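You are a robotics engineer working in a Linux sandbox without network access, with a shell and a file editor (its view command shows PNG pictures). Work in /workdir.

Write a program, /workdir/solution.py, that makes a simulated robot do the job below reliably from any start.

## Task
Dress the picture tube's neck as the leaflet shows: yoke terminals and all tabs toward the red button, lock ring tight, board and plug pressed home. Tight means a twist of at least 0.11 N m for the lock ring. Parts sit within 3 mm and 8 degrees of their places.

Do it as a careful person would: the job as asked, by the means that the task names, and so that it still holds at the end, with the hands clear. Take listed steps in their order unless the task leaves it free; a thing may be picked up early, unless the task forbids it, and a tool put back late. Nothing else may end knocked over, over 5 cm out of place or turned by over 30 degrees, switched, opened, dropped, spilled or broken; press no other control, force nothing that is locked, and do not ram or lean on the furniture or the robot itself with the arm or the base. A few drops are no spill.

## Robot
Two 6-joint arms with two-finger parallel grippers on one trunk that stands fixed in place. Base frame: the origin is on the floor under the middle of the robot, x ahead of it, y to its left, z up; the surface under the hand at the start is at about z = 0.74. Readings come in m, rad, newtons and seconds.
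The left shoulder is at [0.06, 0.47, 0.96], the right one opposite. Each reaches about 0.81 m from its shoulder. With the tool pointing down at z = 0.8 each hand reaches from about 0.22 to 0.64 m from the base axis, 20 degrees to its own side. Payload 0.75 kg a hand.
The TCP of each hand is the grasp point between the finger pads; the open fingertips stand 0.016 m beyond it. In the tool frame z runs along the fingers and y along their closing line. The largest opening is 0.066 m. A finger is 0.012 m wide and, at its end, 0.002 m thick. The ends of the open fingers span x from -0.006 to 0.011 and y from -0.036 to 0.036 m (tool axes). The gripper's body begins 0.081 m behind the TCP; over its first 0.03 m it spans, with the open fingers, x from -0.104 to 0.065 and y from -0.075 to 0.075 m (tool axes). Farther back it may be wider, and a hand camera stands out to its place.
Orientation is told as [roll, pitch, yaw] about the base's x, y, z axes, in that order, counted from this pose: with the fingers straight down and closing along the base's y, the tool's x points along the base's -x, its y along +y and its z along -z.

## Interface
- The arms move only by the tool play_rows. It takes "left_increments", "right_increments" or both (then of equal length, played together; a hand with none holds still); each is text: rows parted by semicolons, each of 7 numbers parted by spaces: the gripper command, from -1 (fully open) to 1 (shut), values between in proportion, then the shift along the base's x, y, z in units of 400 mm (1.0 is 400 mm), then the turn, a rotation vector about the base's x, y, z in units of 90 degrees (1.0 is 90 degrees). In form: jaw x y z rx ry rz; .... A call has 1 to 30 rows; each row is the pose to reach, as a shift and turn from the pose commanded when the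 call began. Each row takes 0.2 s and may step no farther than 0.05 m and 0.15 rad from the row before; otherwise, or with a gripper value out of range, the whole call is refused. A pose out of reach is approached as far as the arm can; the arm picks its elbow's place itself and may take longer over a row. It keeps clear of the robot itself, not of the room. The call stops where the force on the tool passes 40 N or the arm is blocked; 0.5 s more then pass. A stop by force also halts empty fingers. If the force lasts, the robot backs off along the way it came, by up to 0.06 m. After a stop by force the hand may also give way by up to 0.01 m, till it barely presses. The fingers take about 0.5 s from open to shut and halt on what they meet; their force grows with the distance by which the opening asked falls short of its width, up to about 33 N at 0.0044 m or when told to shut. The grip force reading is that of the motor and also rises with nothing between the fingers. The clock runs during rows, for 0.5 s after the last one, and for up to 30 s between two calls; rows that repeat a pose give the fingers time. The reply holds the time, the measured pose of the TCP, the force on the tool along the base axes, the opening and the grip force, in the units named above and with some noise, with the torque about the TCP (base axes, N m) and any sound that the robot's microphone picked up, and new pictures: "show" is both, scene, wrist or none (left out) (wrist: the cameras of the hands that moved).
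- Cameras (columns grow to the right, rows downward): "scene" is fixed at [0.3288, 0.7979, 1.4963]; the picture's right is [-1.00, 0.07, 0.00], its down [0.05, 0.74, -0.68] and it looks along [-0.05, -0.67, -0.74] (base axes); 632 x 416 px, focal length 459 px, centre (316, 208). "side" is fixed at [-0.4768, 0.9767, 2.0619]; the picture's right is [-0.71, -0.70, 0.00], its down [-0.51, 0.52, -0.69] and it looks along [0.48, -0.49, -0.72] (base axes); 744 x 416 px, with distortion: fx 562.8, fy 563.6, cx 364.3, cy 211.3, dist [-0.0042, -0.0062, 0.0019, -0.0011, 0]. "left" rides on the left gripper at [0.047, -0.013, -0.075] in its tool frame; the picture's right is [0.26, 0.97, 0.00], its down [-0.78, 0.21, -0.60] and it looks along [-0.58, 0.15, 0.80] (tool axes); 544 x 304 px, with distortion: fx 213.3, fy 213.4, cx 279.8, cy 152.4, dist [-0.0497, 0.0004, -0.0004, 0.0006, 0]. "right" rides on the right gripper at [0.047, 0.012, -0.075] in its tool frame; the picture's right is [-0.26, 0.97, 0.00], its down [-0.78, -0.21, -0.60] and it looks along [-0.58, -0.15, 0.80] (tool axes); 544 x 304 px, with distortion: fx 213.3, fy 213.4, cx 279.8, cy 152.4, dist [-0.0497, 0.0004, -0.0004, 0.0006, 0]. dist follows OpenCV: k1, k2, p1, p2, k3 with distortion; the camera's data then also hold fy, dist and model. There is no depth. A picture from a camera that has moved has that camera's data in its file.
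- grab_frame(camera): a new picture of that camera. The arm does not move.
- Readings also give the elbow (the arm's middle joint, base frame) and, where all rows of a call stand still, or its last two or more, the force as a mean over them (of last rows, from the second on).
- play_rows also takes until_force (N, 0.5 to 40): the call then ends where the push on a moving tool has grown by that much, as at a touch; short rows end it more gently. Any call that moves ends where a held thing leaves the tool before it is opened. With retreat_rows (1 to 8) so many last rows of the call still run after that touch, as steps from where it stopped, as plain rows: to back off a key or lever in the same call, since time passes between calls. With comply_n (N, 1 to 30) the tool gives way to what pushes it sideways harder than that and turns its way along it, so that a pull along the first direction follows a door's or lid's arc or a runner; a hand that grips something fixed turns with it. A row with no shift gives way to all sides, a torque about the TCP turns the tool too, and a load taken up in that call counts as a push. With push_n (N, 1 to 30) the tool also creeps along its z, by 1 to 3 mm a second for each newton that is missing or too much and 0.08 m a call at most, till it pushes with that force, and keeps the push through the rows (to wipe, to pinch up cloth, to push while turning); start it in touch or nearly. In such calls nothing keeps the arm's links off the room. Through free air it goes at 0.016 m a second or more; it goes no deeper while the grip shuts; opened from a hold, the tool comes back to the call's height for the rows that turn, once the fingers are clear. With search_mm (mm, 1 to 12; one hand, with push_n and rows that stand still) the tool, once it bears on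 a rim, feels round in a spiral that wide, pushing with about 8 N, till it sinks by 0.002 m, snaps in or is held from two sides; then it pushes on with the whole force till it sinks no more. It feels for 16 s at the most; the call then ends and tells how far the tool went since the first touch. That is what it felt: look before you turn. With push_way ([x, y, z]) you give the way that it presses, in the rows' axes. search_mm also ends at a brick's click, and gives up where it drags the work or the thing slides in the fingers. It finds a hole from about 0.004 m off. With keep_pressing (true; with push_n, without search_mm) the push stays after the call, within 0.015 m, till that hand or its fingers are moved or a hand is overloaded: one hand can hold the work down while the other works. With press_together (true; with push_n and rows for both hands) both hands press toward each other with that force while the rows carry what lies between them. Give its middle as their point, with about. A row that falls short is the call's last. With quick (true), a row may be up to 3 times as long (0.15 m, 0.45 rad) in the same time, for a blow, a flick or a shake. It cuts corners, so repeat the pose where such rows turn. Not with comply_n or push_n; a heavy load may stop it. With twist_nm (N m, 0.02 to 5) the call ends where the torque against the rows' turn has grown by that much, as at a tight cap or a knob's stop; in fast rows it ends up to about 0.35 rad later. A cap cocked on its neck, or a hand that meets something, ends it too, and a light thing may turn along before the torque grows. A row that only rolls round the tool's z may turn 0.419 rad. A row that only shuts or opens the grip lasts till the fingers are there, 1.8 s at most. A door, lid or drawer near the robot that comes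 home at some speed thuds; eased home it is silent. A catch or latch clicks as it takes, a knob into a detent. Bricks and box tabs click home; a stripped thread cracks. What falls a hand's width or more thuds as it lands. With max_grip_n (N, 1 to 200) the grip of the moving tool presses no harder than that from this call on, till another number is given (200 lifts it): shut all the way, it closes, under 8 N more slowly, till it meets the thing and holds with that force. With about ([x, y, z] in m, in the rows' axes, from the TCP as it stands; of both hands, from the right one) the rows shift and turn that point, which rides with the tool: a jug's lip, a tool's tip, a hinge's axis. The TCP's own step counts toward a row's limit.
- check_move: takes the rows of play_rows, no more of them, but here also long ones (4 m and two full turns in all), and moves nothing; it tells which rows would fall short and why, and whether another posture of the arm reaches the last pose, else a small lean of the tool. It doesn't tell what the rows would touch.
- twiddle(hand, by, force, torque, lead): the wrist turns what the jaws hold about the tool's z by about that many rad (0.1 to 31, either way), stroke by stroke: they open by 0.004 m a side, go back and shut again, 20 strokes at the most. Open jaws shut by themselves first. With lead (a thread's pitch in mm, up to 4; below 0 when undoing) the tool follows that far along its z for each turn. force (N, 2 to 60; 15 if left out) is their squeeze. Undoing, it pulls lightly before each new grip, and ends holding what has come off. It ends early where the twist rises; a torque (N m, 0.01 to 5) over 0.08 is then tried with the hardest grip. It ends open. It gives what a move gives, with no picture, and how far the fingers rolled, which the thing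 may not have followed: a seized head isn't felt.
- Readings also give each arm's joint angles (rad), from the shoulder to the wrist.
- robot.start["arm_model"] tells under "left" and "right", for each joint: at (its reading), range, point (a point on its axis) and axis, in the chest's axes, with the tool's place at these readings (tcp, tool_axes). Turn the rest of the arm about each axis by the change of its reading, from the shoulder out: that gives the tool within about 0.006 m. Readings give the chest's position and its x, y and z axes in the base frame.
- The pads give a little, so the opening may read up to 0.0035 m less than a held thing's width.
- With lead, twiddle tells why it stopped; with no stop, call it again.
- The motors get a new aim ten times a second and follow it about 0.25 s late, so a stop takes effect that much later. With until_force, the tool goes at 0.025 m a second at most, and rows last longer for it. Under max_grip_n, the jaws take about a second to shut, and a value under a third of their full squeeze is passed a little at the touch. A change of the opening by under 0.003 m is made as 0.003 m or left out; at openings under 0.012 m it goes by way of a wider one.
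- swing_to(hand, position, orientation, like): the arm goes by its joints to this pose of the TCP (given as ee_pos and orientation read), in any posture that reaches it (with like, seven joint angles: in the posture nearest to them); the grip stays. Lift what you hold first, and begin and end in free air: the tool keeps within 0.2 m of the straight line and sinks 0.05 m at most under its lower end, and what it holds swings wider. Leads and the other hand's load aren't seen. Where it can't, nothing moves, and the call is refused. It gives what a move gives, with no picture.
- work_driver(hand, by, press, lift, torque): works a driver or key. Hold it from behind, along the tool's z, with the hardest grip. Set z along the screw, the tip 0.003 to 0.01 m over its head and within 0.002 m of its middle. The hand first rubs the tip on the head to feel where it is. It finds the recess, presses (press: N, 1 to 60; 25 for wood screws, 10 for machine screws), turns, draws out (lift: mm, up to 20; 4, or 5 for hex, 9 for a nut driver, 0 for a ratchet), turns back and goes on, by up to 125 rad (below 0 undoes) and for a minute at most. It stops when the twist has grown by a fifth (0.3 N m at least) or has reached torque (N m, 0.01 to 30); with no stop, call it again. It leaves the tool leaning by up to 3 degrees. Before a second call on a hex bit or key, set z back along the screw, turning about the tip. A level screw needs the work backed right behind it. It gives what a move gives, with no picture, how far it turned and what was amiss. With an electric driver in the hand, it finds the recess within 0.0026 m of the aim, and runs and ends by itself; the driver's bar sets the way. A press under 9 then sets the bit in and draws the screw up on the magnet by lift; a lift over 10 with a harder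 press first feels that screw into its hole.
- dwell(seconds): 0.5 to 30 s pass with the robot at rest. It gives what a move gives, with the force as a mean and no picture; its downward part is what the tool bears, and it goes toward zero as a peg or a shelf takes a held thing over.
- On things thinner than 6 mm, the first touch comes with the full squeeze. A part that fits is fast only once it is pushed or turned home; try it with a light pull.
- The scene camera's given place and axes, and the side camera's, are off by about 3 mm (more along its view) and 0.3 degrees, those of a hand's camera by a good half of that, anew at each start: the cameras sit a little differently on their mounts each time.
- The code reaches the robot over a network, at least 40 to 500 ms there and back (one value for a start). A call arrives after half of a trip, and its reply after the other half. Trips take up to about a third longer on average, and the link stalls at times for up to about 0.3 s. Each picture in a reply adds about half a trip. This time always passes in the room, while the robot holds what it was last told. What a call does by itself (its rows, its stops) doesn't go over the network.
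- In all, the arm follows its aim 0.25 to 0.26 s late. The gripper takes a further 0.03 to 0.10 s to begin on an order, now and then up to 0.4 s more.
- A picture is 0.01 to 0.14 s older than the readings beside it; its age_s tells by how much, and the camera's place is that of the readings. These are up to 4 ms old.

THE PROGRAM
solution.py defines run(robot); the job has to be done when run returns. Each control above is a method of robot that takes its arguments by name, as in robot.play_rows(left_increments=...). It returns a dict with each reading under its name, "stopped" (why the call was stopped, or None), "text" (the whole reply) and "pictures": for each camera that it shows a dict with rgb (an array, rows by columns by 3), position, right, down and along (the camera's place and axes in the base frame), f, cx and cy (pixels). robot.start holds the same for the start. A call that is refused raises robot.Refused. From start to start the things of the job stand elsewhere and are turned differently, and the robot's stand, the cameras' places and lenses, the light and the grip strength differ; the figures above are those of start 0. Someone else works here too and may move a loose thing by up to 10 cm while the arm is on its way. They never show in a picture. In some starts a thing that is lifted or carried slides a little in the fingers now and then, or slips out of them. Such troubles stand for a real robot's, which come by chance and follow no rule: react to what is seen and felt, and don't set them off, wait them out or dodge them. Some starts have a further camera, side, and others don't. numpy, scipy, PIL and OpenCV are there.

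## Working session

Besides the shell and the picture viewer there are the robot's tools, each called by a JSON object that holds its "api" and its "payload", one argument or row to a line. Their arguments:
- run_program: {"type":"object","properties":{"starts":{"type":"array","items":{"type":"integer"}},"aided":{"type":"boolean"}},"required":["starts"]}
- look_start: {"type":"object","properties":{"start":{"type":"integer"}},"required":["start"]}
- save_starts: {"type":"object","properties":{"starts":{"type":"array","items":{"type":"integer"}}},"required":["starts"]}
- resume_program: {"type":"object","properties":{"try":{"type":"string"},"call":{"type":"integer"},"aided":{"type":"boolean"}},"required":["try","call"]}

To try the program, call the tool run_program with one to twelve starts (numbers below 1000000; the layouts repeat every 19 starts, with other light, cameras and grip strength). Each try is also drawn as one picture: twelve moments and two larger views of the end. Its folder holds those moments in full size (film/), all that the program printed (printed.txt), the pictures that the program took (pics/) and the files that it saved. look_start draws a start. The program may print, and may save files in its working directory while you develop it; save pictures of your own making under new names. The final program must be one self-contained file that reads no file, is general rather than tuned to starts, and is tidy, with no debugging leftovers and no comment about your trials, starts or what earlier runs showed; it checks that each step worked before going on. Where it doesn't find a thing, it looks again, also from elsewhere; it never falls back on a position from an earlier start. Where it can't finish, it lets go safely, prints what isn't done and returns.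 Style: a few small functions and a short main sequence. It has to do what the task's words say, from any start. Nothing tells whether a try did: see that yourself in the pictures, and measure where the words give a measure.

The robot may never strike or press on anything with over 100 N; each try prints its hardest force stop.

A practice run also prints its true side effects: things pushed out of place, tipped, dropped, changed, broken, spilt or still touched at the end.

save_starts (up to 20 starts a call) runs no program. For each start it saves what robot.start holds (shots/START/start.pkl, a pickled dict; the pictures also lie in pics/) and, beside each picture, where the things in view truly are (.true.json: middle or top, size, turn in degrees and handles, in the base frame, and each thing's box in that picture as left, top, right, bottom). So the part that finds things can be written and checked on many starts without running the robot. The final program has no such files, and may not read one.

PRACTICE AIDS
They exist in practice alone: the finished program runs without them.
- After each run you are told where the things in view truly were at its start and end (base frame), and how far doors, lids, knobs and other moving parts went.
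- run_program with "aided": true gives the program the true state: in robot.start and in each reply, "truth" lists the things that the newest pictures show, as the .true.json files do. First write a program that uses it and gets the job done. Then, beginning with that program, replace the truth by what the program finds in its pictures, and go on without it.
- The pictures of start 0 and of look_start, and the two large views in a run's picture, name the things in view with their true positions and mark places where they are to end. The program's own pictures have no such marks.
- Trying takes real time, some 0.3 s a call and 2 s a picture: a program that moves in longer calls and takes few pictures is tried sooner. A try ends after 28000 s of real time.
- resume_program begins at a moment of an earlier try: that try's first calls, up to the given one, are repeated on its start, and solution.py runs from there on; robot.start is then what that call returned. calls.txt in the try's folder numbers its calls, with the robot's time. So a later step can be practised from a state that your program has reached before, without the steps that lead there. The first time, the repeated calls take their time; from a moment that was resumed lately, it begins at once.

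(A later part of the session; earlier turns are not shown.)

```bash
cd /workdir && cat src/55_ways.py src/60_hold.py
```

```text
# ---------------------------------------------------------------- ways through the room

PARK = np.array([-0.1, -0.39, 1.8, 0, 1.73, 0])
# Where the left hand goes to see the table from a safe height: x, y, yaw and lean. The right hand mirrors it.
STATIONS = [(0.32, 0.42, 0, -20), (0.40, 0.40, -70, -15), (0.30, 0.30, 40, -15), (0.36, 0.24, -30, -25),
            (0.42, 0.28, -120, -5), (0.33, 0.14, -60, 0), (0.29, 0.15, 10, -10), (0.28, 0.05, -10, 0)]
SWEEP = np.array([0.6, 0.6, 0.5, 0.2, 0.2, 0.12])  # about how far the hand moves for a radian of each joint
DETOURS = np.array([[swivel, -rise, -bend, 0, 0, 0] for swivel in (0, -0.15, 0.15)
                    for rise, bend in ((0.15, 0), (0.3, 0), (0.5, 0), (0.3, -0.2), (0.5, -0.4), (0.1, 0.2))])


def clearance(bench, arm, q, opening=None, without=None):
    """The least room that the arm has at any of these joint readings; with an opening, its fingers and load as well."""
    tool, (elbow, wrist, _) = arm.tool_at(q), arm.links(q)
    groups = [(apply(tool, HAND.points), 2 * MM), (np.linspace(elbow, wrist, 8), 42 * MM)]
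    if opening is not None:
        groups.append((apply(tool, fingers(opening).points), 0))
        if arm.held and arm.held != without:
            groups.append((apply(tool @ arm.grip, SHAPES[arm.held].points), 0))
    points = np.concatenate([group.reshape(-1, 3) for group, _ in groups])
    margins = np.concatenate([np.full(group.size // 3, margin) for group, margin in groups])
    floor = points[:, 2] - LEVELS.min()
    if bench.tube:
        floor = np.minimum(floor, JOB_BOARD.distance(frame(spot(bench.tube.pose)), points))
    least = (floor - margins + 3 * MM * (margins == 0)).min()
    for shape, pose in bench.standing(without):
        near = length(points - spot(pose)) < shape.size + 0.08
        if near.any():
            least = min(least, (shape.distance(pose, points[near]) - margins[near]).min())
    return least


def stretch(a, b):
    """Joint readings, close together, from a to b."""
    return np.linspace(a, b, 3 + int(abs(b - a) @ SWEEP / 0.02))


def route(bench, arm, goal):
    """Joint readings by way of which the arm gets to its goal with room to spare, or None."""
    @functools.cache
    def room(q):
        return clearance(bench, arm, np.array(q), arm.width)

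    def detours(q):
        lifted = arm.joints_for(shifted(arm.tool_at(q), np.outer([0.04, 0.08, 0.14, 0.2], Z)), q[3])
        options = [*lifted, *(q + DETOURS), np.r_[q[0], PARK[1:3], q[3:]], PARK]
        return [q] + [option for option in options if arm.room(option) > 0 and room(tuple(option)) > 25 * MM]

    @functools.cache
    def clear(a, b):
        path = stretch(np.array(a), np.array(b))
        if a[4] * b[4] < 0:
            return clearance(bench, arm, path, arm.width) > 70 * MM
        near_end = min(room(a), room(b), 26 * MM) - 4 * MM
        return clearance(bench, arm, path[1:-1], arm.width) > near_end and \
            (len(path) < 10 or clearance(bench, arm, path[4:-4], arm.width) > 18 * MM)

    routes = [np.array([arm.q, a, b, goal]) for a, b in itertools.product(detours(arm.q), detours(goal))]
    for stops in sorted(routes, key=lambda stops: (abs(np.diff(stops, axis=0)) @ SWEEP).sum()):
        if all(clear(*map(tuple, stops[i:i + 2])) for i in (0, 2, 1)):
            return stops[1:]
    return None


def swing_along(arm, goal):
    """Swing to the goal, in shorter parts where the tool would stray far from the straight line."""
    if abs(goal - arm.q).max() < 0.03:
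        return
    path = spot(arm.forward(stretch(arm.q, goal)))
    straight = np.linspace(path[0], path[-1], len(path))
    if length(path - straight).max() > 0.13 or path[:, 2].min() < straight[:, 2].min() - 0.025:
        swing_along(arm, (arm.q + goal) / 2)
        swing_along(arm, goal)
    elif not arm.swing(goal):
        raise Trouble(f"the {arm.name} arm was stopped: {arm.reply['stopped']}")


def travel(bench, arm, goal):
    """Take an arm to these joint readings, with the other one out of the way."""
    for other in bench.arms:
        if other is not arm and abs(other.q - PARK).max() > 0.1 and goal is not PARK:
            travel(bench, other, PARK)
    stops = route(bench, arm, goal)
    if stops is None:
        raise Trouble(f"the {arm.name} arm finds no free way")
    for stop in stops:
        swing_along(arm, stop)


def awkwardness(arm, q):
    """A cost for joint readings: high near the limits and near a straight wrist, endless past them."""
    room, bend = arm.room(q), abs(q[..., 4])
    return np.where((room > 0.03) & (bend > 0.15), ramp(room, 0.2, 0) ** 2 + ramp(bend, 0.45, 0.15) ** 2, np.inf)


def cheapest(costs, surcharge, tries=400):
    """Index and amount of the lowest cost, counting a surcharge that is dear to work out. The index may be None."""
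    best, least = None, np.inf
    for flat in np.argsort(costs, axis=None)[:tries]:
        index = np.unravel_index(flat, costs.shape)
        if costs[index] >= least - 0.05:
            break
        if (total := costs[index] + surcharge(index)) < least:
            best, least = index, total
    return best, least


def unless(good):
    return 0.0 if good else np.inf


def tightness(bench, arm, q, opening, without=None, least=MM, roomy=25 * MM):
    """A cost for joint readings that bring the hand close to things, endless where it or the fingers touch them."""
    if clearance(bench, arm, q, opening, without) < least:
        return np.inf
    room = clearance(bench, arm, q, None, without)
    return 2 * ramp(room, roomy, 3 * MM) ** 2 + unless(room > 3 * MM)


def inspect(bench, arm, point, distance, toward, slope=45 * DEG):
    """Look at a point from a distance, as nearly as can be from the side given by a heading and at a slope."""
    yaws, leans = np.meshgrid(np.arange(0, 360, 15) * DEG, np.arange(-36, 50, 12) * DEG)
    sight = unit(np.array([-0.27, 0, 1]))
    axes = hand_axes(yaws, leans)
    poses = frame(point - axes @ (spot(arm.eye) + distance * sight), axes)
    q = arm.joints_for(poses)
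    wanted = -turn(Z, toward) @ turn(Y, np.pi / 2 - slope) @ Z
    costs = 3 * angle_between(axes @ sight, wanted) ** 2 + awkwardness(arm, q)
    best, _ = cheapest(costs, lambda i: unless(clearance(bench, arm, q[i], arm.width) > 20 * MM))
    if best is not None:
        travel(bench, arm, q[best])
        return bench.observe(arm.look())
    return None


def survey(bench):
    """Look over the whole table, first with the fixed camera and then with each hand's."""
    for arm in bench.arms:
        travel(bench, arm, PARK)
    overview = View(bench.robot.grab_frame(camera="scene")["pictures"]["scene"])
    bench.discover(overview)
    views = []
    for arm in bench.arms:
        for x, y, yaw, lean in STATIONS:
            pose = frame((x, -arm.side * y, 0.99), hand_axes(-arm.side * yaw * DEG, lean * DEG))
            swing_along(arm, arm.joints_for(pose))
            views.append(bench.observe(arm.look()))
        swing_along(arm, PARK)
    bench.review(views)
    if bench.missing():
        for view in views:
            bench.discover(view)
        bench.review(views)
    if not bench.tube:
        raise Trouble("the picture tube is not to be seen")
    bench.stack.append(bench.loose.pop(bench.loose.index(bench.tube)))
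    bench.fixtures += [(REST, upright(spot(mark.pose), heading(bench.tube.pose)))
                       for mark in bench.loose if mark.name in ON_RESTS]


# ---------------------------------------------------------------- choosing how to hold things

@dataclass
class Grasp:
    """A tool pose in a part's frame, the part's width between the fingers, and how much it is disliked."""
    tool: np.ndarray
    width: float
    cost: float

    @property
    def opening(self):
        return min(self.width + 14 * MM, OPEN)


@dataclass
class Plan:
    """How to take a part: q holds the joint readings on the way in."""
    cost: float
    mark: Mark = None
    arm: Arm = None
    grasp: Grasp = None
    q: np.ndarray = None


LEANS = np.arange(-48, 49, 8) * DEG
YAWS = np.arange(0, 360, 15) * DEG


def pinch(yaw, lean, lowest):
    """The tool pose that pinches round a part's axis, with the lowest corner of the fingertips at a height."""
    axes = hand_axes(yaw, lean)
    corner = FINGERTIP + 5 * MM * X * np.sign(lean)
    contact = FINGERTIP + 5 * MM * X * np.clip(lean / (40 * DEG), -1, 1)
    origin = -axes @ contact
    origin[2] = lowest - (axes @ corner)[2]
    return frame(origin, axes)


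@functools.cache
def grasps(name, on_rest):
    """All the ways to hold a part. Thin rings hold best at a multiple of 30 degrees from their x axis."""
    def cost(lean):
        return (lean / (45 * DEG) - 0.2) ** 2

    if name == "plug":
        return [Grasp(frame(8 * MM * Z, hand_axes(yaw, lean)) @ frame(-FINGERTIP + depth * Z), 20 * MM, 0.2 - 40 * depth)
                for yaw in (0, np.pi) for lean in np.arange(-120, 121, 7.5) * DEG for depth in (2 * MM, 4.5 * MM)]
    if name == "board":
        return [Grasp(pinch(yaw * DEG, lean, 16 * MM), width * MM, cost(lean))
                for yaw, width in ((0, 20), (90, 12), (180, 20), (270, 12)) for lean in LEANS]
    if name == "yoke":
        return [Grasp(frame(74 * MM * Z, hand_axes(yaw, lean)) @ frame(-FINGERTIP + 8 * MM * Z), 30 * MM, cost(lean))
                for yaw in YAWS for lean in LEANS]
    shape = SHAPES[name]
    lowest = -5 * MM if on_rest else 3 * MM if name == "lock ring" else -0.5 * MM
    corner = 0.8 * (shape.height < 5 * MM)
    return [Grasp(pinch(yaw, lean, lowest), 2 * shape.solids[0].radius - MM, cost(lean) + corner * (i % 2))
            for i, yaw in enumerate(YAWS) for lean in LEANS if shape.period == ROUND or abs(np.sin(yaw)) < 0.88]


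def grasps_at(name, pose):
    return grasps(name, name in ON_RESTS and pose[2, 3] > MAT + 4 * MM)


def ways(arm, tools, rise=None):
    """Costs and joint readings for coming to tool poses: straight down from rise above, or else along the fingers."""
    back = -45 * MM * tools[..., :3, 2] if rise is None else rise * Z
    inner = arm.joints_for(tools)
    q = np.stack([arm.joints_for(shifted(tools, back * share), inner[..., 3]) for share in (1, 0.5)] + [inner], -2)
    steady = abs(np.diff(q, axis=-2)).max((-1, -2)) < 0.6
    return np.where(steady, awkwardness(arm, q).max(-1), np.inf), q


@dataclass
class Berths:
    """Poses where a part may be set down from rise above, each with a cost."""
    poses: np.ndarray
    costs: np.ndarray
    rise: float

    def choose(self, bench, arm, grasp, without, known=None):
        """Cost, pose and joint readings of the best berth for a part held in a certain way."""
        def surcharge(index):
            key = (q[index][-1] / 0.01).round().tobytes()
            if key not in known:
                known[key] = tightness(bench, arm, q[index], grasp.width + 8 * MM, without, -MM, 14 * MM)
            return known[key]

        known = {} if known is None else known
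        tools = self.poses @ grasp.tool
        lift = max(-apply(grasp.tool, fingers(grasp.width).points)[:, 2].min(), 0) + 1.5 * MM
        costs, q = ways(arm, shifted(tools, lift * Z), self.rise - lift)
        best, cost = cheapest(costs + self.costs, surcharge, 12)
        return (cost, None, None) if best is None else (cost, self.poses[best], q[best])


def best_grasp(bench, mark, pose, berths, onward):
    """The cheapest plan to take a part lying at a pose and bring it to a berth. onward remembers the second half."""
    def surcharge(index):
        arm, grasp = bench.arms[index[0]], options[index[1]]
        if (key := (arm.name, id(grasp))) not in onward:
            onward[key] = berths.choose(bench, arm, grasp, mark, onward.setdefault(arm.name, {}))[0]
        if onward[key] == np.inf or clearance(bench, arm, q[index][-1], grasp.width, mark) < 2 * MM:
            return np.inf
        return onward[key] + tightness(bench, arm, q[index], grasp.opening, mark)

    options = grasps_at(mark.name, pose)
    tools = pose @ np.array([grasp.tool for grasp in options])
    costs, q = map(np.array, zip(*(ways(arm, tools) for arm in bench.arms)))
    best, cost = cheapest(costs + [grasp.cost for grasp in options], surcharge)
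    return Plan(cost, mark, bench.arms[best[0]], options[best[1]], q[best]) if best else Plan(cost)


def free_places(bench, mark):
    """Some poses in which a part could lie out of the way: on an empty rest, or else on the job board."""
    def room(place, things):
        return min((shape.distance(pose, place[None])[0] for shape, pose in things), default=1)

    tube, things = spot(bench.tube.pose), bench.standing(mark)
    if mark.name in ON_RESTS:
        parts = [(other.shape, other.pose) for other in bench.loose if other is not mark]
        places = [spot(pose) for shape, pose in bench.fixtures if shape is REST and room(spot(pose), parts) > 38 * MM]
    else:
        grid = [tube + (x, y, 0) for x in np.arange(-0.15, 0.1, 0.03) for y in np.arange(-0.33, 0.34, 0.03)]
        places = [place for place in grid if room(place, things) > 45 * MM]
    spread = []
    for place in sorted(places, key=lambda place: abs(place[1])):
        spread += [place] * all(length(place - other) > 65 * MM for other in spread)
    yaws = heading(bench.tube.pose) + np.arange(0, 2 * np.pi - 1e-6 if SHAPES[mark.name].period else 1e-6, 30 * DEG)
    return np.array([upright(place, yaw) @ lying(mark.name) for place in spread[:5] for yaw in yaws]).reshape(-1, 4, 4)


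def way_stations(bench, mark, seats):
    """Berths where a part can be laid down to take a better hold of it, each with the cost of going on from there."""
    poses, onward = free_places(bench, mark), {}
    return Berths(poses, np.array([best_grasp(bench, mark, pose, seats, onward).cost for pose in poses]), 40 * MM)


# ---------------------------------------------------------------- taking hold of things

SLIP = np.array([1.5 * MM, 0.5 * MM, 1.5 * MM, 1.2 * DEG, 6 * DEG, 3 * DEG])
SLIPS = [np.array([x * MM, 0, z * MM, 0, tip * DEG, 0])
         for x, z in ((0, 0), (5, 0), (-5, 0), (0, 5), (0, -5)) for tip in (0, -14, 14)]


def grip_seen(bench, view, spread, widths, slip=np.zeros(6)):
    """How well the held part is seen near where it would be after a slip, and its pose in the tool frame."""
    arm = view.arm
    pads = frame(FINGERTIP - 4 * MM * Z)
    guess = inverse(arm.eye) @ pads @ nudge(slip) @ inverse(pads) @ arm.grip
    sighting = fit(view, SHAPES[arm.held], guess, spread, inverse(arm.grip) @ pads, bench.scenery(view)[:-1], widths)
    return (sighting.share, arm.eye @ sighting.pose) if sighting else (0.0, arm.grip)


def feel_grip(bench, arm, fresh=False):
    """Look how the part sits in the fingers, with nothing in front of it. What is known stands unless it has slid."""
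    view = arm.look()
    if arm.held != "cushion":
        fits = [(grip_seen(bench, view, SLIP / 30, (2,))[0] + 0.15 * (not fresh), arm.grip)]
        for slip in SLIPS:
            if max(share for share, _ in fits) < 0.7 or len(fits) == 1:
                fits.append(grip_seen(bench, view, SLIP, (5, 3, 2, 2), slip))
        share, grip = max(fits[fresh:], key=lambda found: found[0])
        print("   grip", np.array([f[0] for f in fits]), offset(inverse(arm.grip), inverse(grip)) * [1e3, 1e3, 1e3, 57, 57, 57], arm.width)  # dev
        if share < 0.45:
            raise Trouble(f"the {arm.held} is not seen in the fingers")
        arm.grip = grip
    return bench.observe(view)


def glance(bench, arm):
    return bench.observe(arm.look())


def moved(a, b):
    distance, angle = gap(a, b)
    return distance > 8 * MM or angle > 15 * DEG


def take(bench, plan):
    """Pick a part up, after two close looks at it."""
    arm, mark, grasp, planned = plan.arm, plan.mark, plan.grasp, plan.mark.pose
    print(mark.name, arm.name, "cost %.2f lean %.0f" % (plan.cost, 180 - slant(grasp.tool) / DEG), grasp.tool[2, 0] < 0, plan.q[-1], "cpu %.0f" % time.process_time(), arm.reply["clock"])  # dev
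    arm.open_to(grasp.opening)
    travel(bench, arm, plan.q[0])
    mark.spread = LOOSE
    for back in (20 * MM, 0):
        view = glance(bench, arm)
        if mark not in bench.loose or not mark.seen_in(view) or moved(planned, mark.pose):
            raise Trouble(f"the {mark.name} is not where it was")
        print("   mark", offset(planned, mark.pose) * [1e3, 1e3, 1e3, 57, 57, 57], mark.spread is FLAT, round(mark.sightings[-1].share, 2))  # dev
        arm.settle(mark.pose @ grasp.tool @ frame(-back * Z))
    arm.grip = inverse(arm.pose) @ mark.pose
    arm.open_to(grasp.width - 7 * MM if mark.name == "cushion" else 0)
    print("   width", arm.width, grasp.width, arm.reply[arm.name + "_gripper_force"], offset(mark.pose @ grasp.tool, arm.pose) * [1e3, 1e3, 1e3, 57, 57, 57])  # dev
    if not -10 * MM < arm.width - grasp.width < 4 * MM:
        arm.open_to(grasp.opening)
        arm.go(arm.pose @ frame(-45 * MM * Z))
        raise Trouble(f"the fingers did not close on the {mark.name}")
    bench.loose.remove(mark)
    arm.held, arm.grip = mark.name, shifted(arm.grip, -arm.grip[1, 3] * Y * (mark.name not in ("yoke", "plug", "board")))
    arm.go(shifted(arm.pose @ frame(-30 * MM * Z), 15 * MM * Z), 5 * MM)
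    feel_grip(bench, arm, True)


def carry_to(bench, arm, berths):
    """Bring the held part over the berth that suits its grip best, and tell which that is."""
    _, pose, q = berths.choose(bench, arm, Grasp(inverse(arm.grip), arm.width, 0), arm.held)
    if pose is None:
        raise Trouble(f"the {arm.held} cannot be set down as it is held")
    travel(bench, arm, q[0])
    return pose


def overhang(arm):
    """How far the fingertips stand out below the held part."""
    return -apply(inverse(arm.grip), fingers(arm.width).points)[:, 2].min()


def let_go(arm):
    arm.open_to(min(arm.width + 10 * MM, OPEN))
    arm.held = None


def put_down(bench, arm, berths):
    """Lay the held part down on the table or on a rest."""
    name, pose = arm.held, carry_to(bench, arm, berths)
    feel_grip(bench, arm)
    goal = shifted(pose, 0.7 * MM * Z) @ inverse(arm.grip)
    goal[2, 3] += max(MAT + MM - apply(goal, fingers(arm.width).points)[:, 2].min(), 0)
    arm.settle(shifted(goal, 5 * MM * Z), MM)
    arm.go(goal, 2 * MM)
    let_go(arm)
    bench.add(bench.loose, name, pose, LOOSE)
    arm.go(arm.pose @ frame(-45 * MM * Z))
    glance(bench, arm)
```

```bash
cd /workdir && cat src/65_seat.py dev/rec.py dev/r1.py dev/x4.py dev/trials.py tools/build.sh; cat tools/lib.py
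```

```text
# ---------------------------------------------------------------- putting things on the neck

SEATED = np.array([0.5 * MM, 0.5 * MM, 5 * MM, 4 * DEG, 4 * DEG, 0.5])


def seat_for(bench, name):
    """Where the next part belongs: on the neck's axis, turned like the tube, on top of those before it."""
    heights = {"board": 174 * MM, "plug": 199 * MM}
    below = sum(38 * MM if mark.name == "yoke" else mark.shape.height for mark in bench.stack[1:])
    return bench.tube.pose @ frame(heights.get(name, 70 * MM + below) * Z)


def seats_for(bench, name):
    """The seat and the poses that are as good, given the part's symmetry; they are reached from above the whole stack."""
    seat, shape = seat_for(bench, name), SHAPES[name]
    top = max(mark.pose[2, 3] + mark.shape.height for mark in bench.stack)
    yaws = np.arange(0, 2 * np.pi - 1e-6, shape.period or 15 * DEG)
    return Berths(seat @ upright(0 * Z, yaws), 0 * yaws, top + 12 * MM - seat[2, 3] - shape.points[:, 2].min())


def mouth_height(bench, name):
    """How far above its seat a part meets what it has to fit on."""
    travels = {"cushion": 104 * MM, "yoke": 98 * MM, "board": 11 * MM, "plug": 8 * MM}
    return travels.get(name) or bench.stack[2].pose[2, 3] + SHAPES["yoke"].height - seat_for(bench, name)[2, 3]


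def line_up(bench, arm, target, within, look):
    """Bring the held part to a pose by the tube, looking at both. Tells how far the tube is from its mapped place."""
    shift = np.zeros(3)
    for attempt in range(4):
        arm.settle(shifted(target(), shift) @ inverse(arm.grip), within)
        shift = bench.stack_shift(look(bench, arm))
        miss = offset(shifted(target(), shift), arm.pose @ arm.grip)
        print("   miss", miss * [1e3, 1e3, 1e3, 57, 57, 57], "shift", shift * 1e3)  # dev
        if length(miss[:2]) < within * (1 + attempt / 3) and abs(miss[2]) < 1.5 * MM and length(miss[3:]) < 2 * DEG:
            break
    return shift


def enter(bench, arm, above, clear):
    """Start the held part on what it fits on. Where it catches, draw back and aim again."""
    mouth, first = mouth_height(bench, arm.held), arm.grip
    for _ in range(4):
        shift = line_up(bench, arm, lambda: above(mouth + 2 * MM), 0.9 * MM, glance)
        arm.wiggle(shifted(above(mouth - 6.5 * MM), shift) @ inverse(arm.grip))
        view = glance(bench, arm)
        share, grip = grip_seen(bench, view, SLIP * [0.3, 0.3, 0.3, 0.5, 1, 1], (3, 2))
        miss = offset(shifted(above(mouth), bench.stack_shift(view)), arm.pose @ grip)
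        print("   entered", miss * [1e3, 1e3, 1e3, 57, 57, 57], "share", round(share, 2), "tipped %.1f" % (gap(grip, arm.grip)[1] / DEG), arm.reply[arm.name + "_force"])  # dev
        if share > 0.35 and miss[2] < -4 * MM and length(miss[3:5]) < 6 * DEG:
            return shift
        arm.go(shifted(arm.pose, (clear - mouth + 7 * MM) * Z), 3 * MM)
        feel_grip(bench, arm)
        if gap(first, arm.grip)[1] > 6 * DEG:
            break
    raise Trouble(f"the {arm.held} does not go on")


def thread_on(bench, arm):
    """Lower the held ring or yoke over the neck and let go of it on its seat."""
    name = arm.held
    seats = seats_for(bench, name)
    seat = carry_to(bench, arm, seats)
    spin, clear = inverse(seats.poses[0]) @ seat, seats.rise - 6 * MM

    def above(height):
        return shifted(seat_for(bench, name) @ spin, height * Z)

    shift = line_up(bench, arm, lambda: above(clear), 1.5 * MM, feel_grip)
    if name in ("lock ring", "board", "plug"):  # dev
        return experiment(bench, arm, above)  # dev
    if name != "cushion":
        shift = enter(bench, arm, above, clear)
    end = above(max(1.5 * MM + overhang(arm), 0.5 * MM))
    arm.go(shifted(end, shift) @ inverse(arm.grip), 4 * MM)
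    print("   down", offset(end, arm.pose @ arm.grip) * [1e3, 1e3, 1e3, 57, 57, 57], "%.1f" % (overhang(arm) * 1e3), arm.reply[arm.name + "_force"])  # dev
    let_go(arm)
    seat = above(0)
    mark = bench.add(bench.stack, name, seat, SEATED)
    for lift in (15 * MM, clear - 12 * MM):
        arm.go(shifted(arm.pose, lift * Z))
        glance(bench, arm)
    print("   seated", offset(seat, mark.pose) * [1e3, 1e3, 1e3, 57, 57, 57], np.array([s.share for s in mark.sightings]))  # dev


def fetch(bench, name):
    """Take a part of this kind in a way that lets it be fitted, laying it down in between where need be."""
    for _ in range(3):
        seats, onward = seats_for(bench, name), {}
        marks = [mark for mark in bench.loose if mark.name == name]
        plan = min((best_grasp(bench, mark, mark.pose, seats, onward) for mark in marks), key=lambda plan: plan.cost)
        stations = None
        for mark in marks if plan.cost > 2 else ():
            berths = way_stations(bench, mark, seats)
            ferry = best_grasp(bench, mark, mark.pose, berths, {})
            print("   direct", plan.cost, "ferry", ferry.cost, len(berths.poses), time.process_time())  # dev
            if ferry.cost + 1 < plan.cost:
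                plan, stations = ferry, berths
        if not plan.arm:
            break
        take(bench, plan)
        if not stations:
            return plan.arm
        put_down(bench, plan.arm, stations)
    raise Trouble(f"no way is found to bring the {name} to the neck")


def fit_part(bench, name):
    thread_on(bench, fetch(bench, name))

import pickle,time,os,sys
np.set_printoptions(precision=2,suppress=True,linewidth=200)
class Recorder:
    def __init__(s,robot):
        s.robot=robot; s.start=robot.start; s.Refused=robot.Refused; s.f=open('rec.pkl','wb'); s.n=-1; s.truth={}; s.keep('start',{},robot.start)
    def keep(s,name,k,r):
        s.n+=1; s.last=r
        if not isinstance(r,Exception):
            r=dict(r); r['pictures']={c:{**p,'rgb':cv2.imencode('.png',p['rgb'])[1]} for c,p in r.get('pictures',{}).items()}
        pickle.dump((name,k,r if isinstance(r,dict) else str(r)),s.f); s.f.flush()
    def __getattr__(s,name):
        def call(**k):
            try: r=getattr(s.robot,name)(**k)
            except s.Refused as e: s.keep(name,k,e); print('REFUSED',name,e); raise
            s.keep(name,k,r)
            if r.get('stopped'): print(f'  [{s.n}] STOP',name,r['stopped'])
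            for l in r['text'].split('\n'):
                if not l.startswith(('left_','right_','left joints allow','right joints allow','clock','chest')) and l.strip() and name!='grab_frame' and l not in str(r.get('stopped')): print(f'  [{s.n}] text:',l[:300])
            return r
        return call

def _globals(): return {id(v):k for k,v in globals().items() if isinstance(v,(type,np.ndarray,Shape))}
def checkpoint(bench,label):
    G=_globals(); rec=bench.robot
    class P(pickle.Pickler):
        def persistent_id(s,o): return '*robot' if o is rec else G.get(id(o))
    with open(f'cp_{rec.n}.pkl','wb') as f: P(f).dump(bench)
    print(f'== checkpoint {rec.n} {label} cpu {time.process_time():.0f}')
def restore(path,robot):
    class U(pickle.Unpickler):
        def persistent_load(s,k): return robot if k=='*robot' else globals()[k]
    return U(open(path,'rb')).load()
def begin(robot):
    """fresh bench, or the one of the checkpoint named in dev/resume.txt"""
    robot=Recorder(robot)
    if robot.start['clock']<1: return Bench(robot),False
    d,n=open('/workdir/dev/resume.txt').read().split(); robot.n=int(n); open('first.txt','w').write(n); open('from.txt','w').write(d)
    return restore(f'/workdir/runs/{d}/cp_{n}.pkl',robot),True
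VERBOSE=True

CENTRE={'cushion':(0,3),'yoke':(2.5,43),'spacer':(0,1.5),'lock ring':(0,6),'board':(0,12.5),'plug':(0,4),'tube':(0,93)}
def true_near(T,name,pose):
    x,z=CENTRE.get(name,(5.5,2)); p=spot(pose@frame((x*MM,0,z*MM)))
    key={'yoke':'yoke','spacer':'spacer','cushion':'cushion','lock ring':'lock','board':'neck board','plug':'plug','tube':'picture tube'}.get(name,'magnet')
    T=[t for t in T if key in t['name']]
    return (p,min(T,key=lambda t:length(np.array(t['centre'])-p))) if T else (p,None)
def log_bias(bench,view):
    T=bench.robot.last.get('truth'); T=T['things'] if isinstance(T,dict) else T; arm=view.arm
    if not T or not arm.held or length(spot(arm.pose)-spot(bench.tube.pose)-.17*Z)>.06: return
    p0,t0=true_near(T,'tube',bench.tube.pose); p,t=true_near(T,arm.held,arm.pose@arm.grip)
    if t and t0:
        e=(p-p0-bench.stack_shift(view))-(np.array(t['centre'])-t0['centre']); y=unit(arm.pose[:3,1]*[1,1,0]); u=np.cross(y,Z)
        print(bench.robot.n,arm.held.replace(' ','_'),arm.name,*('%.2f'%(v*1e3) for v in (e@u,e@y,e[2])),t['tilt'],'%.1f'%(slant(arm.pose@arm.grip)/DEG),'%.0f'%(180-slant(arm.pose)/DEG),file=open('bias.txt','a'))
_observe=Bench.observe
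def _logged(bench,view):
    r=_observe(bench,view)
    if isinstance(bench.robot,Recorder): log_bias(bench,view)
    return r
Bench.observe=_logged

def experiment(bench,arm,above):
    checkpoint(bench,'above'); raise Trouble('stop here')
def run(robot):
    global VERBOSE; VERBOSE=False
    bench,resumed=begin(robot)
    try:
        if not resumed:
            survey(bench)
            print('survey',time.process_time(),bench.missing(),spot(bench.tube.pose)*1e3)
            for arm in bench.arms:
                for side,slope in((.2,30),(1.2,55),(2,35)):
                    inspect(bench,arm,spot(bench.tube.pose)+.13*Z,.2,np.pi+arm.side*side,slope*DEG)
        for name in ORDER[len(bench.stack)-1:]:
            checkpoint(bench,name); fit_part(bench,name)
    except Trouble as e: print('TROUBLE',e)


SC=[1e3,1e3,1e3,57,57,57]
def show(bench,arm,label,keys=('lock','yoke')):
    r=bench.robot.last; T=r.get('truth') or []; T=T['things'] if isinstance(T,dict) else T
    print(label,bench.robot.n,'tip z %.1f'%(spot(arm.pose@frame(FINGERTIP))[2]*1e3),'w',arm.width,arm.reply[arm.name+'_force'],arm.reply[arm.name+'_ft_torque'],[(t['name'][:4],t['centre'],t['yaw'],t['tilt']) for t in T if any(k in t['name'] for k in keys)])
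def run(robot):
    global VERBOSE; VERBOSE=False
    bench,resumed=begin(robot)
    exec(open('/workdir/dev/trials.py').read(),{**globals(),'bench':bench,'robot':bench.robot})
arm=bench.arms[0]; T=bench.tube.pose
def pressing(arm,q,force):
    elbow=arm.links(q)[0]; p=spot(arm.forward(q)); r=np.array([0,length((p-arm.shoulder)[:2]),length((p-elbow)[:2]),0,0,0])
    return arm.aims(q,np.sign(r))+2.7*MM*force*r
def roll(arm,to,step=.3): 
    q=arm.q.copy(); q[5]=to; n=int(abs(to-arm.q[5])/step)+2; return np.linspace(arm.q,q,n)[1:]
arm.go(shifted(arm.pose,1.5*MM*Z))
arm.open_to(0); show(bench,arm,'gripped')
arm.follow(roll(arm,arm.q[5]+99*DEG,.1)); show(bench,arm,'back')
arm.open_to(54*MM); glance(bench,arm); show(bench,arm,'open'); checkpoint(bench,'aligned')
for F in (0,6,12,20,28):
    arm.open_to(0); q0=arm.q.copy()
    arm.play([pressing(arm,q0,f*F) for f in (.3,.6,1,1,1)]); show(bench,arm,f'pressed {F}')
    for a in (1,2,3):
        arm.play([pressing(arm,q0-np.eye(6)[5]*b*.12,F) for b in (a-.66,a-.33,a)]); show(bench,arm,'   turned')
    arm.play([arm.aims(arm.q,0)]*2); arm.open_to(54*MM); show(bench,arm,' open')
#!/bin/bash
# build.sh [extra files]: solution.py = src/*.py + extras
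cd /workdir; cat src/*.py "$@" > solution.py; python3 -m py_compile solution.py && wc -l solution.py
import sys,pickle,json,glob,time,os
os.environ['OMP_NUM_THREADS']=os.environ['OPENBLAS_NUM_THREADS']='1'
for _f in sorted(glob.glob('/workdir/src/*.py')): exec(compile(open(_f).read(),_f,'exec'))
from PIL import Image
cv2.setNumThreads(1)
np.set_printoptions(precision=2,suppress=True,linewidth=220)
def truth(s):
    d={}
    for f in glob.glob(f'/workdir/shots/{s%19}/pics/*.true.json'):
        for t in json.load(open(f))['things']: d[t['name'],tuple(t['centre'])]=t
    return list(d.values())
RINGS={(-.09,.16):'cushion',(-.09,.24):'red ring',(-.09,.315):'blue ring',(-.005,.315):'spacer',(-.09,-.16):'spacer',(-.09,-.235):'blue ring',(-.09,-.31):'yellow ring',(-.005,-.235):'yellow ring',(-.005,-.31):'red ring'}
def true_poses(s):
    T=truth(s); g=lambda n:[t for t in T if t['name']==n][0]
    tb=np.array(g('picture tube')['centre']); out=[('tube',upright([*tb[:2],MAT],np.pi))]
    for k,n in RINGS.items(): out.append((n,upright([*(tb[:2]+k),.756],0 if k in((-.09,.24),(-.09,-.31)) else np.pi)))
    for n,m in(('lock ring','lock ring'),('board','neck board'),('yoke','deflection yoke')):
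        t=g(m); P=upright([*t['centre'][:2],MAT],(t['yaw']-90)*DEG)
        out.append((n,P@frame([-.0025,0,0]) if n=='yoke' else P))
    return out
def overlay(view,items,size=300,zoom=None):
    """items: (shape, pose in camera, others); crop round the first"""
    c=view.project(apply(items[0][1],items[0][0].points)); lo,hi=c.min(0),c.max(0); mid=(lo+hi)/2; half=zoom or max((hi-lo).max()*.62,14); k=size/2/half
    M=np.array([[-k,0,size/2+k*mid[0]],[0,-k,size/2+k*mid[1]]])
    im=(255*np.clip(view.image[...,:3]/235,0,1)**.75)*(0.55+.45*view.image[...,3:])+(1-view.image[...,3:])*[0,0,40]
    im=cv2.warpAffine(im.astype(np.uint8),M,(size,size),flags=cv2.INTER_CUBIC)
    for shape,pose,others in items:
        pts,_,_,px,n,a,b=expected_edges(view,shape,pose,others)
        if len(pts)==0: continue
        sh,ok=find_edges(view,px,n,a,b,2)
        for p,q,o in zip(px,px+n*sh[:,None],ok):
            cv2.circle(im,tuple((M@[*p,1]*4).astype(int)),4,(0,255,255) if o else (255,0,255),-1,cv2.LINE_AA,2)
            if o: cv2.line(im,tuple((M@[*p,1]*4).astype(int)),tuple((M@[*q,1]*4).astype(int)),(255,255,0),1,cv2.LINE_AA,2)
    return im
def label(im,text):
    for i,t in enumerate(text.split('\n')): cv2.putText(im,t,(2,12+13*i),0,.42,(0,255,0),1,cv2.LINE_AA)
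    return im
def sheet(ims,cols=5,name='/workdir/v/a.png'):
    ims=list(ims)+[ims[0]*0]*(-len(ims)%cols)
    Image.fromarray(np.vstack([np.hstack(ims[i:i+cols]) for i in range(0,len(ims),cols)])).save(name)
def records(d):
    out=[]
    with open(f'/workdir/runs/{d}/rec.pkl','rb') as f:
        while True:
            try: n,k,r=pickle.load(f)
            except (EOFError,pickle.UnpicklingError): return out
            out.append((n,k,r))
def decoded(r): return {**r,'pictures':{c:{**p,'rgb':cv2.imdecode(p['rgb'],1)} for c,p in r['pictures'].items()}}
class Replay:
    class Refused(Exception): pass
    class End(Exception): pass
    def __init__(s,d): s.R=records(d); s.start=decoded(s.R[0][2]); s.n=0
    def __getattr__(s,name):
        def call(**k):
            s.n+=1
            if s.n>=len(s.R) or s.R[s.n][0]!=name: raise s.End(f'call {s.n} {name}')
            if isinstance(s.R[s.n][2],str): raise s.Refused(s.R[s.n][2])
            return decoded(s.R[s.n][2])
        return call
def compare(bench,s):
    TP=true_poses(s); t=[x for x in truth(s) if 'plug' in x['name']][0]; TP.append(('plug',upright(t['centre'],t['yaw']*DEG)))
    shift=spot(bench.tube.pose)-spot(TP[0][1]) if bench.tube else 0*Z; print(' tube shift',shift*1e3,'missing',bench.missing()); 
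    T=bench.tube.pose@inverse(TP[0][1]) if bench.tube else np.eye(4)
    for m in bench.loose+bench.stack:
        P=min([T@P for n,P in TP if n==m.name],key=lambda P:length(spot(P)-spot(m.pose)))
        if m.name=='plug': o=np.r_[(spot(m.pose@frame(4*MM*Z))-spot(P))*1e3,slant(m.pose)/DEG-t['tilt'],m.pose[2,1]/DEG,wrap(np.arctan2(m.pose[1,1],m.pose[0,1])-t['yaw']*DEG,np.pi)/DEG]
        else: o=offset(P,m.pose)*[1e3,1e3,1e3,57,57,57]; o[5]=wrap(o[5],m.shape.period*57.3) if m.shape.period else 0
        if length(o[:3])>1.5 or length(o[3:])>3 or len(m.sightings)<2 or os.environ.get('ALL'): print(f'   {m.name:12s} n={len(m.sightings)}',o.round(1),'flat' if m.spread is FLAT else 'loose')
exec(open('/workdir/dev/rec.py').read())
def replay_from(d,n):
    """bench of checkpoint n, with a robot that replays what followed"""
    r=Replay(d); first=int(open(f'/workdir/runs/{d}/first.txt').read()) if os.path.exists(f'/workdir/runs/{d}/first.txt') else 0
    r.n=n-first; src=d
    if n==first and first: src=open(f'/workdir/runs/{d}/from.txt').read()
    return restore(f'/workdir/runs/{src}/cp_{n}.pkl',r)
np.set_printoptions(precision=2,suppress=True,linewidth=220)
```

```bash
cd /workdir && ls runs/037_start4 runs/037_start4/pics | head -60; cat runs/037_start4/printed.txt | tail -40; cat tools/mont.py; ls pics start0/pics
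```

```text
runs/037_start4:
calls.txt
cp_514.pkl
film
film.png
first.txt
from.txt
pics
printed.txt
rec.pkl
solution.py

runs/037_start4/pics:
570_left.json
570_left.png
575_left.json
575_left.png
gripped 511 tip z 896.7 w 0.0397 [0.7, 0.1, 0.4] [-0.01, -0.03, -0.03] [('defl', [0.375, 0.203, 0.867], 171.0, 0), ('lock', [0.375, 0.2, 0.898], -7.0, 0)]
back 512 tip z 897.7 w 0.0397 [-2.1, 1.8, 0.5] [-0.27, -0.29, -0.02] [('defl', [0.372, 0.2, 0.868], -90.0, 1), ('lock', [0.375, 0.2, 0.899], 93.0, 1)]
open 514 tip z 897.5 w 0.0536 [-2.9, 1.6, -1.6] [-0.06, -0.06, 0.02] [('defl', [0.372, 0.2, 0.867], -90.0, 0), ('lock', [0.375, 0.2, 0.898], 93.0, 0)]
== checkpoint 514 aligned cpu 1
pressed 0 516 tip z 897.8 w 0.0397 [1.3, -1.8, 3.1] [0.01, 0.15, 0.03] [('defl', [0.372, 0.2, 0.867], -90.0, 0), ('lock', [0.375, 0.2, 0.898], 93.0, 0)]
   turned 517 tip z 897.8 w 0.0397 [1.0, -1.5, 3.5] [0.12, 0.03, 0.26] [('defl', [0.372, 0.201, 0.867], -95.0, 0), ('lock', [0.375, 0.2, 0.898], 87.0, 0)]
   turned 518 tip z 897.5 w 0.0397 [-2.2, 1.8, -0.3] [-0.11, -0.18, 0.22] [('defl', [0.373, 0.201, 0.867], -102.0, 0), ('lock', [0.375, 0.201, 0.898], 80.0, 0)]
   turned 519 tip z 897.5 w 0.0397 [0.2, 0.8, 3.2] [0.04, -0.07, 0.23] [('defl', [0.373, 0.201, 0.867], -109.0, 0), ('lock', [0.375, 0.201, 0.898], 73.0, 0)]
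 open 521 tip z 898.6 w 0.0536 [-3.7, 2.9, -2.0] [-0.03, -0.05, -0.01] [('defl', [0.373, 0.201, 0.867], -109.0, 0), ('lock', [0.375, 0.201, 0.898], 73.0, 0)]
pressed 6 523 tip z 898.3 w 0.0397 [-2.4, 2.7, 4.4] [-0.29, -0.37, 0.02] [('defl', [0.373, 0.201, 0.867], -109.0, 0), ('lock', [0.376, 0.2, 0.898], 73.0, 0)]
   turned 524 tip z 898.7 w 0.0397 [2.4, -2.9, 8.7] [-0.04, -0.05, 0.26] [('defl', [0.373, 0.201, 0.867], -115.0, 0), ('lock', [0.376, 0.2, 0.898], 67.0, 0)]
   turned 525 tip z 898.7 w 0.0397 [-2.0, 1.1, 3.5] [-0.29, -0.33, 0.23] [('defl', [0.374, 0.202, 0.867], -121.0, 0), ('lock', [0.376, 0.2, 0.898], 60.0, 0)]
   turned 526 tip z 898.7 w 0.0397 [0.6, -0.8, 7.5] [-0.01, -0.01, 0.3] [('defl', [0.374, 0.202, 0.867], -128.0, 0), ('lock', [0.376, 0.2, 0.898], 53.0, 0)]
 open 528 tip z 898.7 w 0.0536 [-0.6, -0.3, -1.3] [-0.05, -0.05, -0.01] [('defl', [0.374, 0.202, 0.867], -128.0, 0), ('lock', [0.376, 0.2, 0.898], 53.0, 0)]
pressed 12 530 tip z 898.2 w 0.0397 [-1.5, 1.2, 8.4] [-0.35, -0.33, 0.03] [('defl', [0.374, 0.202, 0.867], -128.0, 0), ('lock', [0.376, 0.2, 0.898], 53.0, 0)]
   turned 531 tip z 897.9 w 0.0397 [-2.6, 1.7, 10.1] [-0.14, -0.17, 0.4] [('defl', [0.374, 0.202, 0.867], -133.0, 0), ('lock', [0.376, 0.2, 0.898], 48.0, 0)]
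   turned 532 tip z 897.9 w 0.0397 [1.5, -2.0, 13.2] [0.1, 0.12, 0.44] [('defl', [0.374, 0.202, 0.867], -139.0, 0), ('lock', [0.375, 0.201, 0.898], 41.0, 0)]
   turned 533 tip z 897.9 w 0.0397 [-2.4, 2.3, 10.1] [-0.11, -0.16, 0.35] [('defl', [0.374, 0.203, 0.867], -145.0, 0), ('lock', [0.376, 0.2, 0.898], 34.0, 0)]
 open 535 tip z 898.7 w 0.0536 [3.1, -2.3, 0.6] [0.01, 0.0, -0.14] [('defl', [0.374, 0.203, 0.867], -145.0, 0), ('lock', [0.376, 0.2, 0.898], 34.0, 0)]
pressed 20 537 tip z 898.1 w 0.0397 [4.6, -3.0, 16.1] [-0.05, 0.14, -0.01] [('defl', [0.374, 0.203, 0.867], -145.0, 0), ('lock', [0.376, 0.2, 0.898], 34.0, 0)]
   turned 538 tip z 897.0 w 0.0397 [0.7, -1.6, 16.1] [0.0, 0.05, 0.49] [('defl', [0.374, 0.203, 0.867], -149.0, 0), ('lock', [0.375, 0.201, 0.898], 29.0, 0)]
   turned 539 tip z 897.0 w 0.0397 [-1.8, 1.9, 14.8] [-0.11, -0.05, 0.51] [('defl', [0.374, 0.203, 0.867], -155.0, 0), ('lock', [0.375, 0.201, 0.898], 23.0, 0)]
   turned 540 tip z 897.0 w 0.0397 [1.1, -1.8, 14.7] [-0.03, -0.05, 0.47] [('defl', [0.375, 0.203, 0.867], -161.0, 0), ('lock', [0.375, 0.201, 0.898], 16.0, 0)]
 open 542 tip z 897.5 w 0.0539 [-2.0, 2.9, -0.9] [0.03, 0.04, -0.13] [('defl', [0.375, 0.203, 0.867], -161.0, 0), ('lock', [0.375, 0.201, 0.898], 16.0, 0)]
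pressed 28 544 tip z 896.7 w 0.0397 [-1.3, 2.0, 19.1] [-0.29, -0.04, 0.04] [('defl', [0.375, 0.203, 0.867], -161.0, 0), ('lock', [0.375, 0.201, 0.898], 16.0, 0)]
   turned 545 tip z 896.3 w 0.04 [1.6, -1.9, 21.4] [-0.16, 0.06, 0.58] [('defl', [0.375, 0.203, 0.867], -165.0, 0), ('lock', [0.375, 0.201, 0.898], 12.0, 0)]
   turned 546 tip z 896.3 w 0.04 [0.4, -1.5, 21.0] [-0.13, 0.03, 0.57] [('defl', [0.375, 0.203, 0.867], -171.0, 0), ('lock', [0.375, 0.201, 0.898], 5.0, 0)]
   turned 547 tip z 895.4 w 0.04 [0.5, -1.5, 18.4] [-0.2, 0.04, 0.56] [('defl', [0.375, 0.203, 0.867], -176.0, 0), ('lock', [0.375, 0.201, 0.898], -1.0, 0)]
 open 549 tip z 896.0 w 0.0539 [-5.5, 4.0, -0.4] [0.05, 0.04, -0.11] [('defl', [0.375, 0.203, 0.867], -177.0, 0), ('lock', [0.375, 0.201, 0.898], -1.0, 0)]
import sys
from PIL import Image, ImageDraw
# mont.py cols scale [r] files...
a=sys.argv[1:]; cols=int(a[0]); s=float(a[1]); a=a[2:]
rot=a[0]=='r'
if rot:a=a[1:]
crop=None
if ',' in a[0]: crop=tuple(map(int,a[0].split(','))); a=a[1:]
ims=[]
for f in a:
    im=Image.open(f).convert('RGB')
    if crop: im=im.crop(crop)
    if rot: im=im.rotate(180)
    im=im.resize((int(im.width*s),int(im.height*s)),Image.BICUBIC)
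    ImageDraw.Draw(im).text((3,3),f.split('/')[-1][:-4],fill=(0,255,255))
    ims.append(im)
w=max(i.width for i in ims);h=max(i.height for i in ims)
W=Image.new('RGB',(w*cols,h*((len(ims)+cols-1)//cols)))
for k,i in enumerate(ims): W.paste(i,(w*(k%cols),h*(k//cols)))
W.save('/workdir/v/a.png')
pics:

start0/pics:
000_left.json
000_left.png
000_right.json
000_right.png
000_scene.json
000_scene.png
000_side.json
000_side.png
```

View /workdir/start0/pics/000_scene.png

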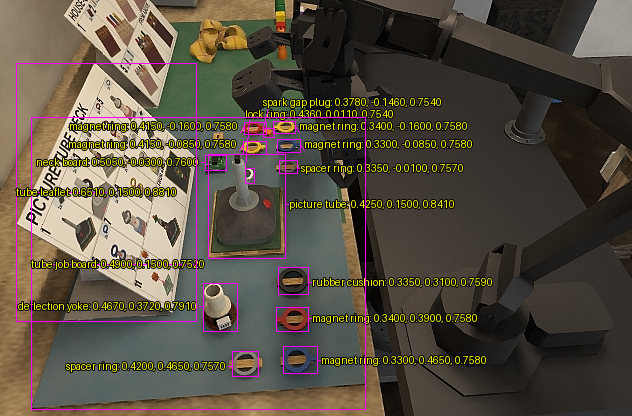

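```bash
cd /workdir && ls v dev tools runs | head -150
```

```text
dev:
base0.py
c1.py
d1.py
e1.py
e2.py
e3.py
e4.py
k2.py
kin.py
m1.py
m2.py
m3.py
m4.py
m5.py
r1.py
rec.py
resume.txt
s1.py
trials.py
vis0.py
x1.py
x2.py
x3.py
x4.py

runs:
002_start3
003_start3
004_start15
005_start8
006_start1
006_start8
007_start8
008_start8
009_start8
010_start1
010_start3
010_start8
011_start0
011_start11
011_start12
011_start18
011_start2
011_start4
011_start6
011_start9
012_start0
012_start4
013_start0
013_start4
014_start0
014_start4
015_start4
016_start0
016_start4
017_start4
018_start4
019_start0
019_start3
019_start4
020_start0
021_start0
022_start0
022_start4
023_start4
024_start0
025_start1
025_start4
026_start4
027_start4
028_start4
029_start4
030_start4
031_start4
032_start3
032_start4
033_start4
034_start4
035_start4
036_start4
037_start4

tools:
build.sh
bundle.py
col.py
crop.py
d1.py
dim.py
dims.py
fg.py
fr.py
fr2.py
g1.py
g2.py
ik1.py
l7.py
lib.py
m2a.py
mont.py
p1.py
p2.py
pose.py
q1.py
q2.py
q3.py
t1.py
t2.py
t3.py
t4.py
t5.py
t6.py
t7.py
tube.py
vt.py
w1.py
w2.py

v:
V.pkl
a.png
c0.pkl
c11.pkl
c12.pkl
c18.pkl
c2.pkl
c4.pkl
c6.pkl
c9.pkl
cal8.pkl
cush0.png
err1.pkl
err8.pkl
left.png
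left0.png
left1.png
left10.png
left11.png
left12.png
left13.png
left14.png
left15.png
left16.png
left17.png
left18.png
left19.png
left2.png
left20.png
left21.png
```

```bash
cd /workdir && ls v | grep -v -E '^(left|right)[0-9]*.png' ; ls runs/002_start3/pics runs/003_start3/pics runs/004_start15/pics | grep png | head -80
```

```text
V.pkl
a.png
c0.pkl
c11.pkl
c12.pkl
c18.pkl
c2.pkl
c4.pkl
c6.pkl
c9.pkl
cal8.pkl
cush0.png
err1.pkl
err8.pkl
lock0.png
o1.txt
o2.txt
ring0.png
ring1.png
rows.npy
true1.pkl
true8.pkl
000_left.png
000_right.png
000_scene.png
000_side.png
000_left.png
000_right.png
000_scene.png
000_side.png
005_right.png
008_right.png
011_right.png
015_right.png
019_right.png
022_right.png
027_right.png
034_left.png
000_left.png
000_right.png
000_scene.png
000_side.png
004_right.png
008_right.png
011_right.png
016_right.png
022_right.png
025_right.png
030_right.png
035_right.png
039_right.png
042_right.png
046_right.png
051_right.png
054_right.png
058_left.png
061_left.png
066_left.png
071_left.png
```

```bash
cd /workdir && python3 tools/mont.py 3 0.9 runs/003_start3/pics/0{05,08,11,15,19,22,27}_right.png runs/003_start3/pics/034_left.png
```

```text
(no output)
```

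View /workdir/v/a.png

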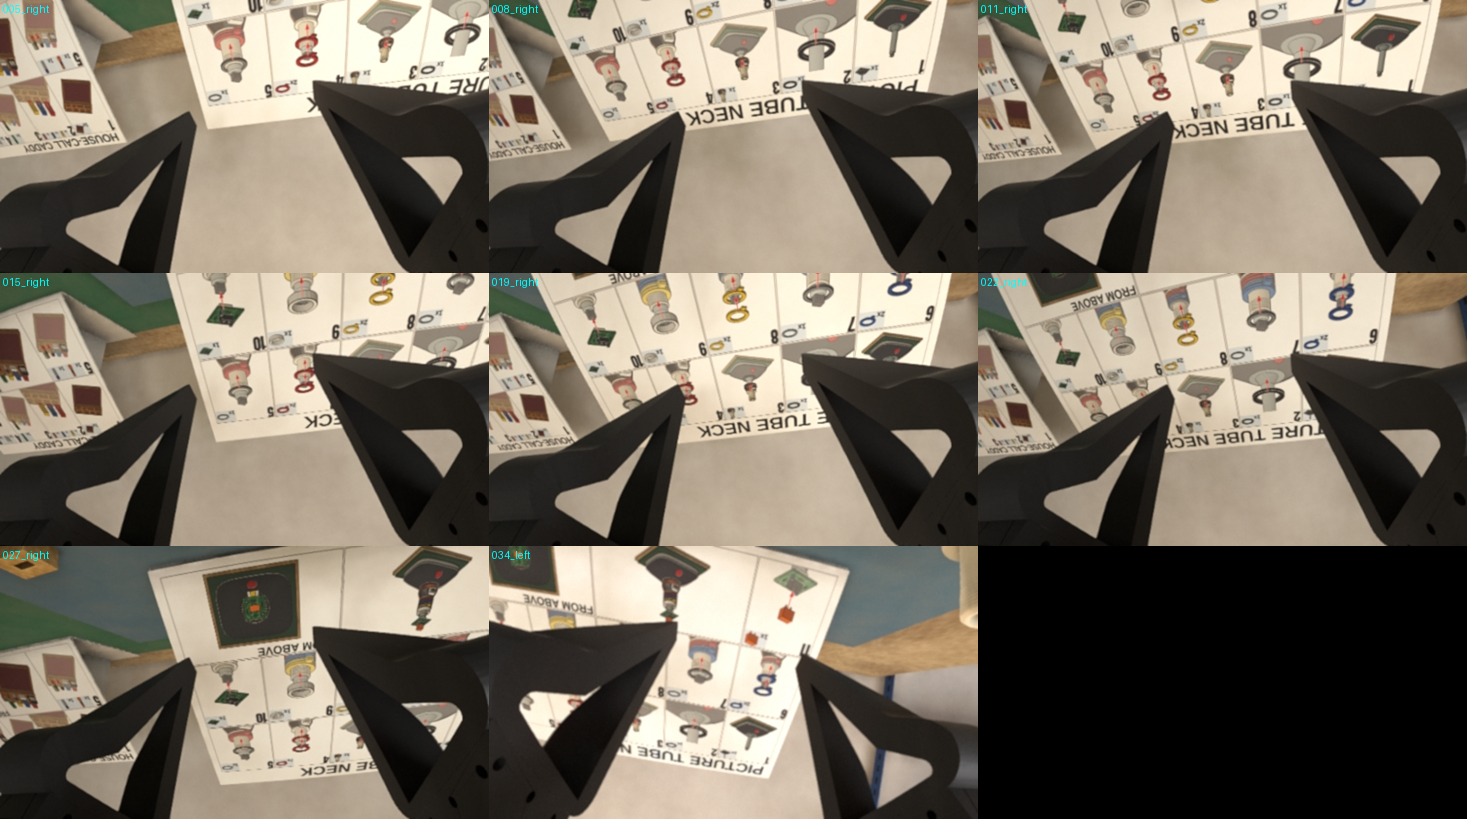

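```bash
cd /workdir && python3 - <<'E'
from PIL import Image
import glob
print(sorted(glob.glob('runs/004_start15/pics/*.png')))
E
python3 tools/mont.py 4 0.7 r runs/004_start15/pics/0[0-9][1-9]_*.png runs/004_start15/pics/030_right.png
```

```text
['runs/004_start15/pics/000_left.png', 'runs/004_start15/pics/000_right.png', 'runs/004_start15/pics/000_scene.png', 'runs/004_start15/pics/000_side.png', 'runs/004_start15/pics/004_right.png', 'runs/004_start15/pics/008_right.png', 'runs/004_start15/pics/011_right.png', 'runs/004_start15/pics/016_right.png', 'runs/004_start15/pics/022_right.png', 'runs/004_start15/pics/025_right.png', 'runs/004_start15/pics/030_right.png', 'runs/004_start15/pics/035_right.png', 'runs/004_start15/pics/039_right.png', 'runs/004_start15/pics/042_right.png', 'runs/004_start15/pics/046_right.png', 'runs/004_start15/pics/051_right.png', 'runs/004_start15/pics/054_right.png', 'runs/004_start15/pics/058_left.png', 'runs/004_start15/pics/061_left.png', 'runs/004_start15/pics/066_left.png', 'runs/004_start15/pics/071_left.png']
```

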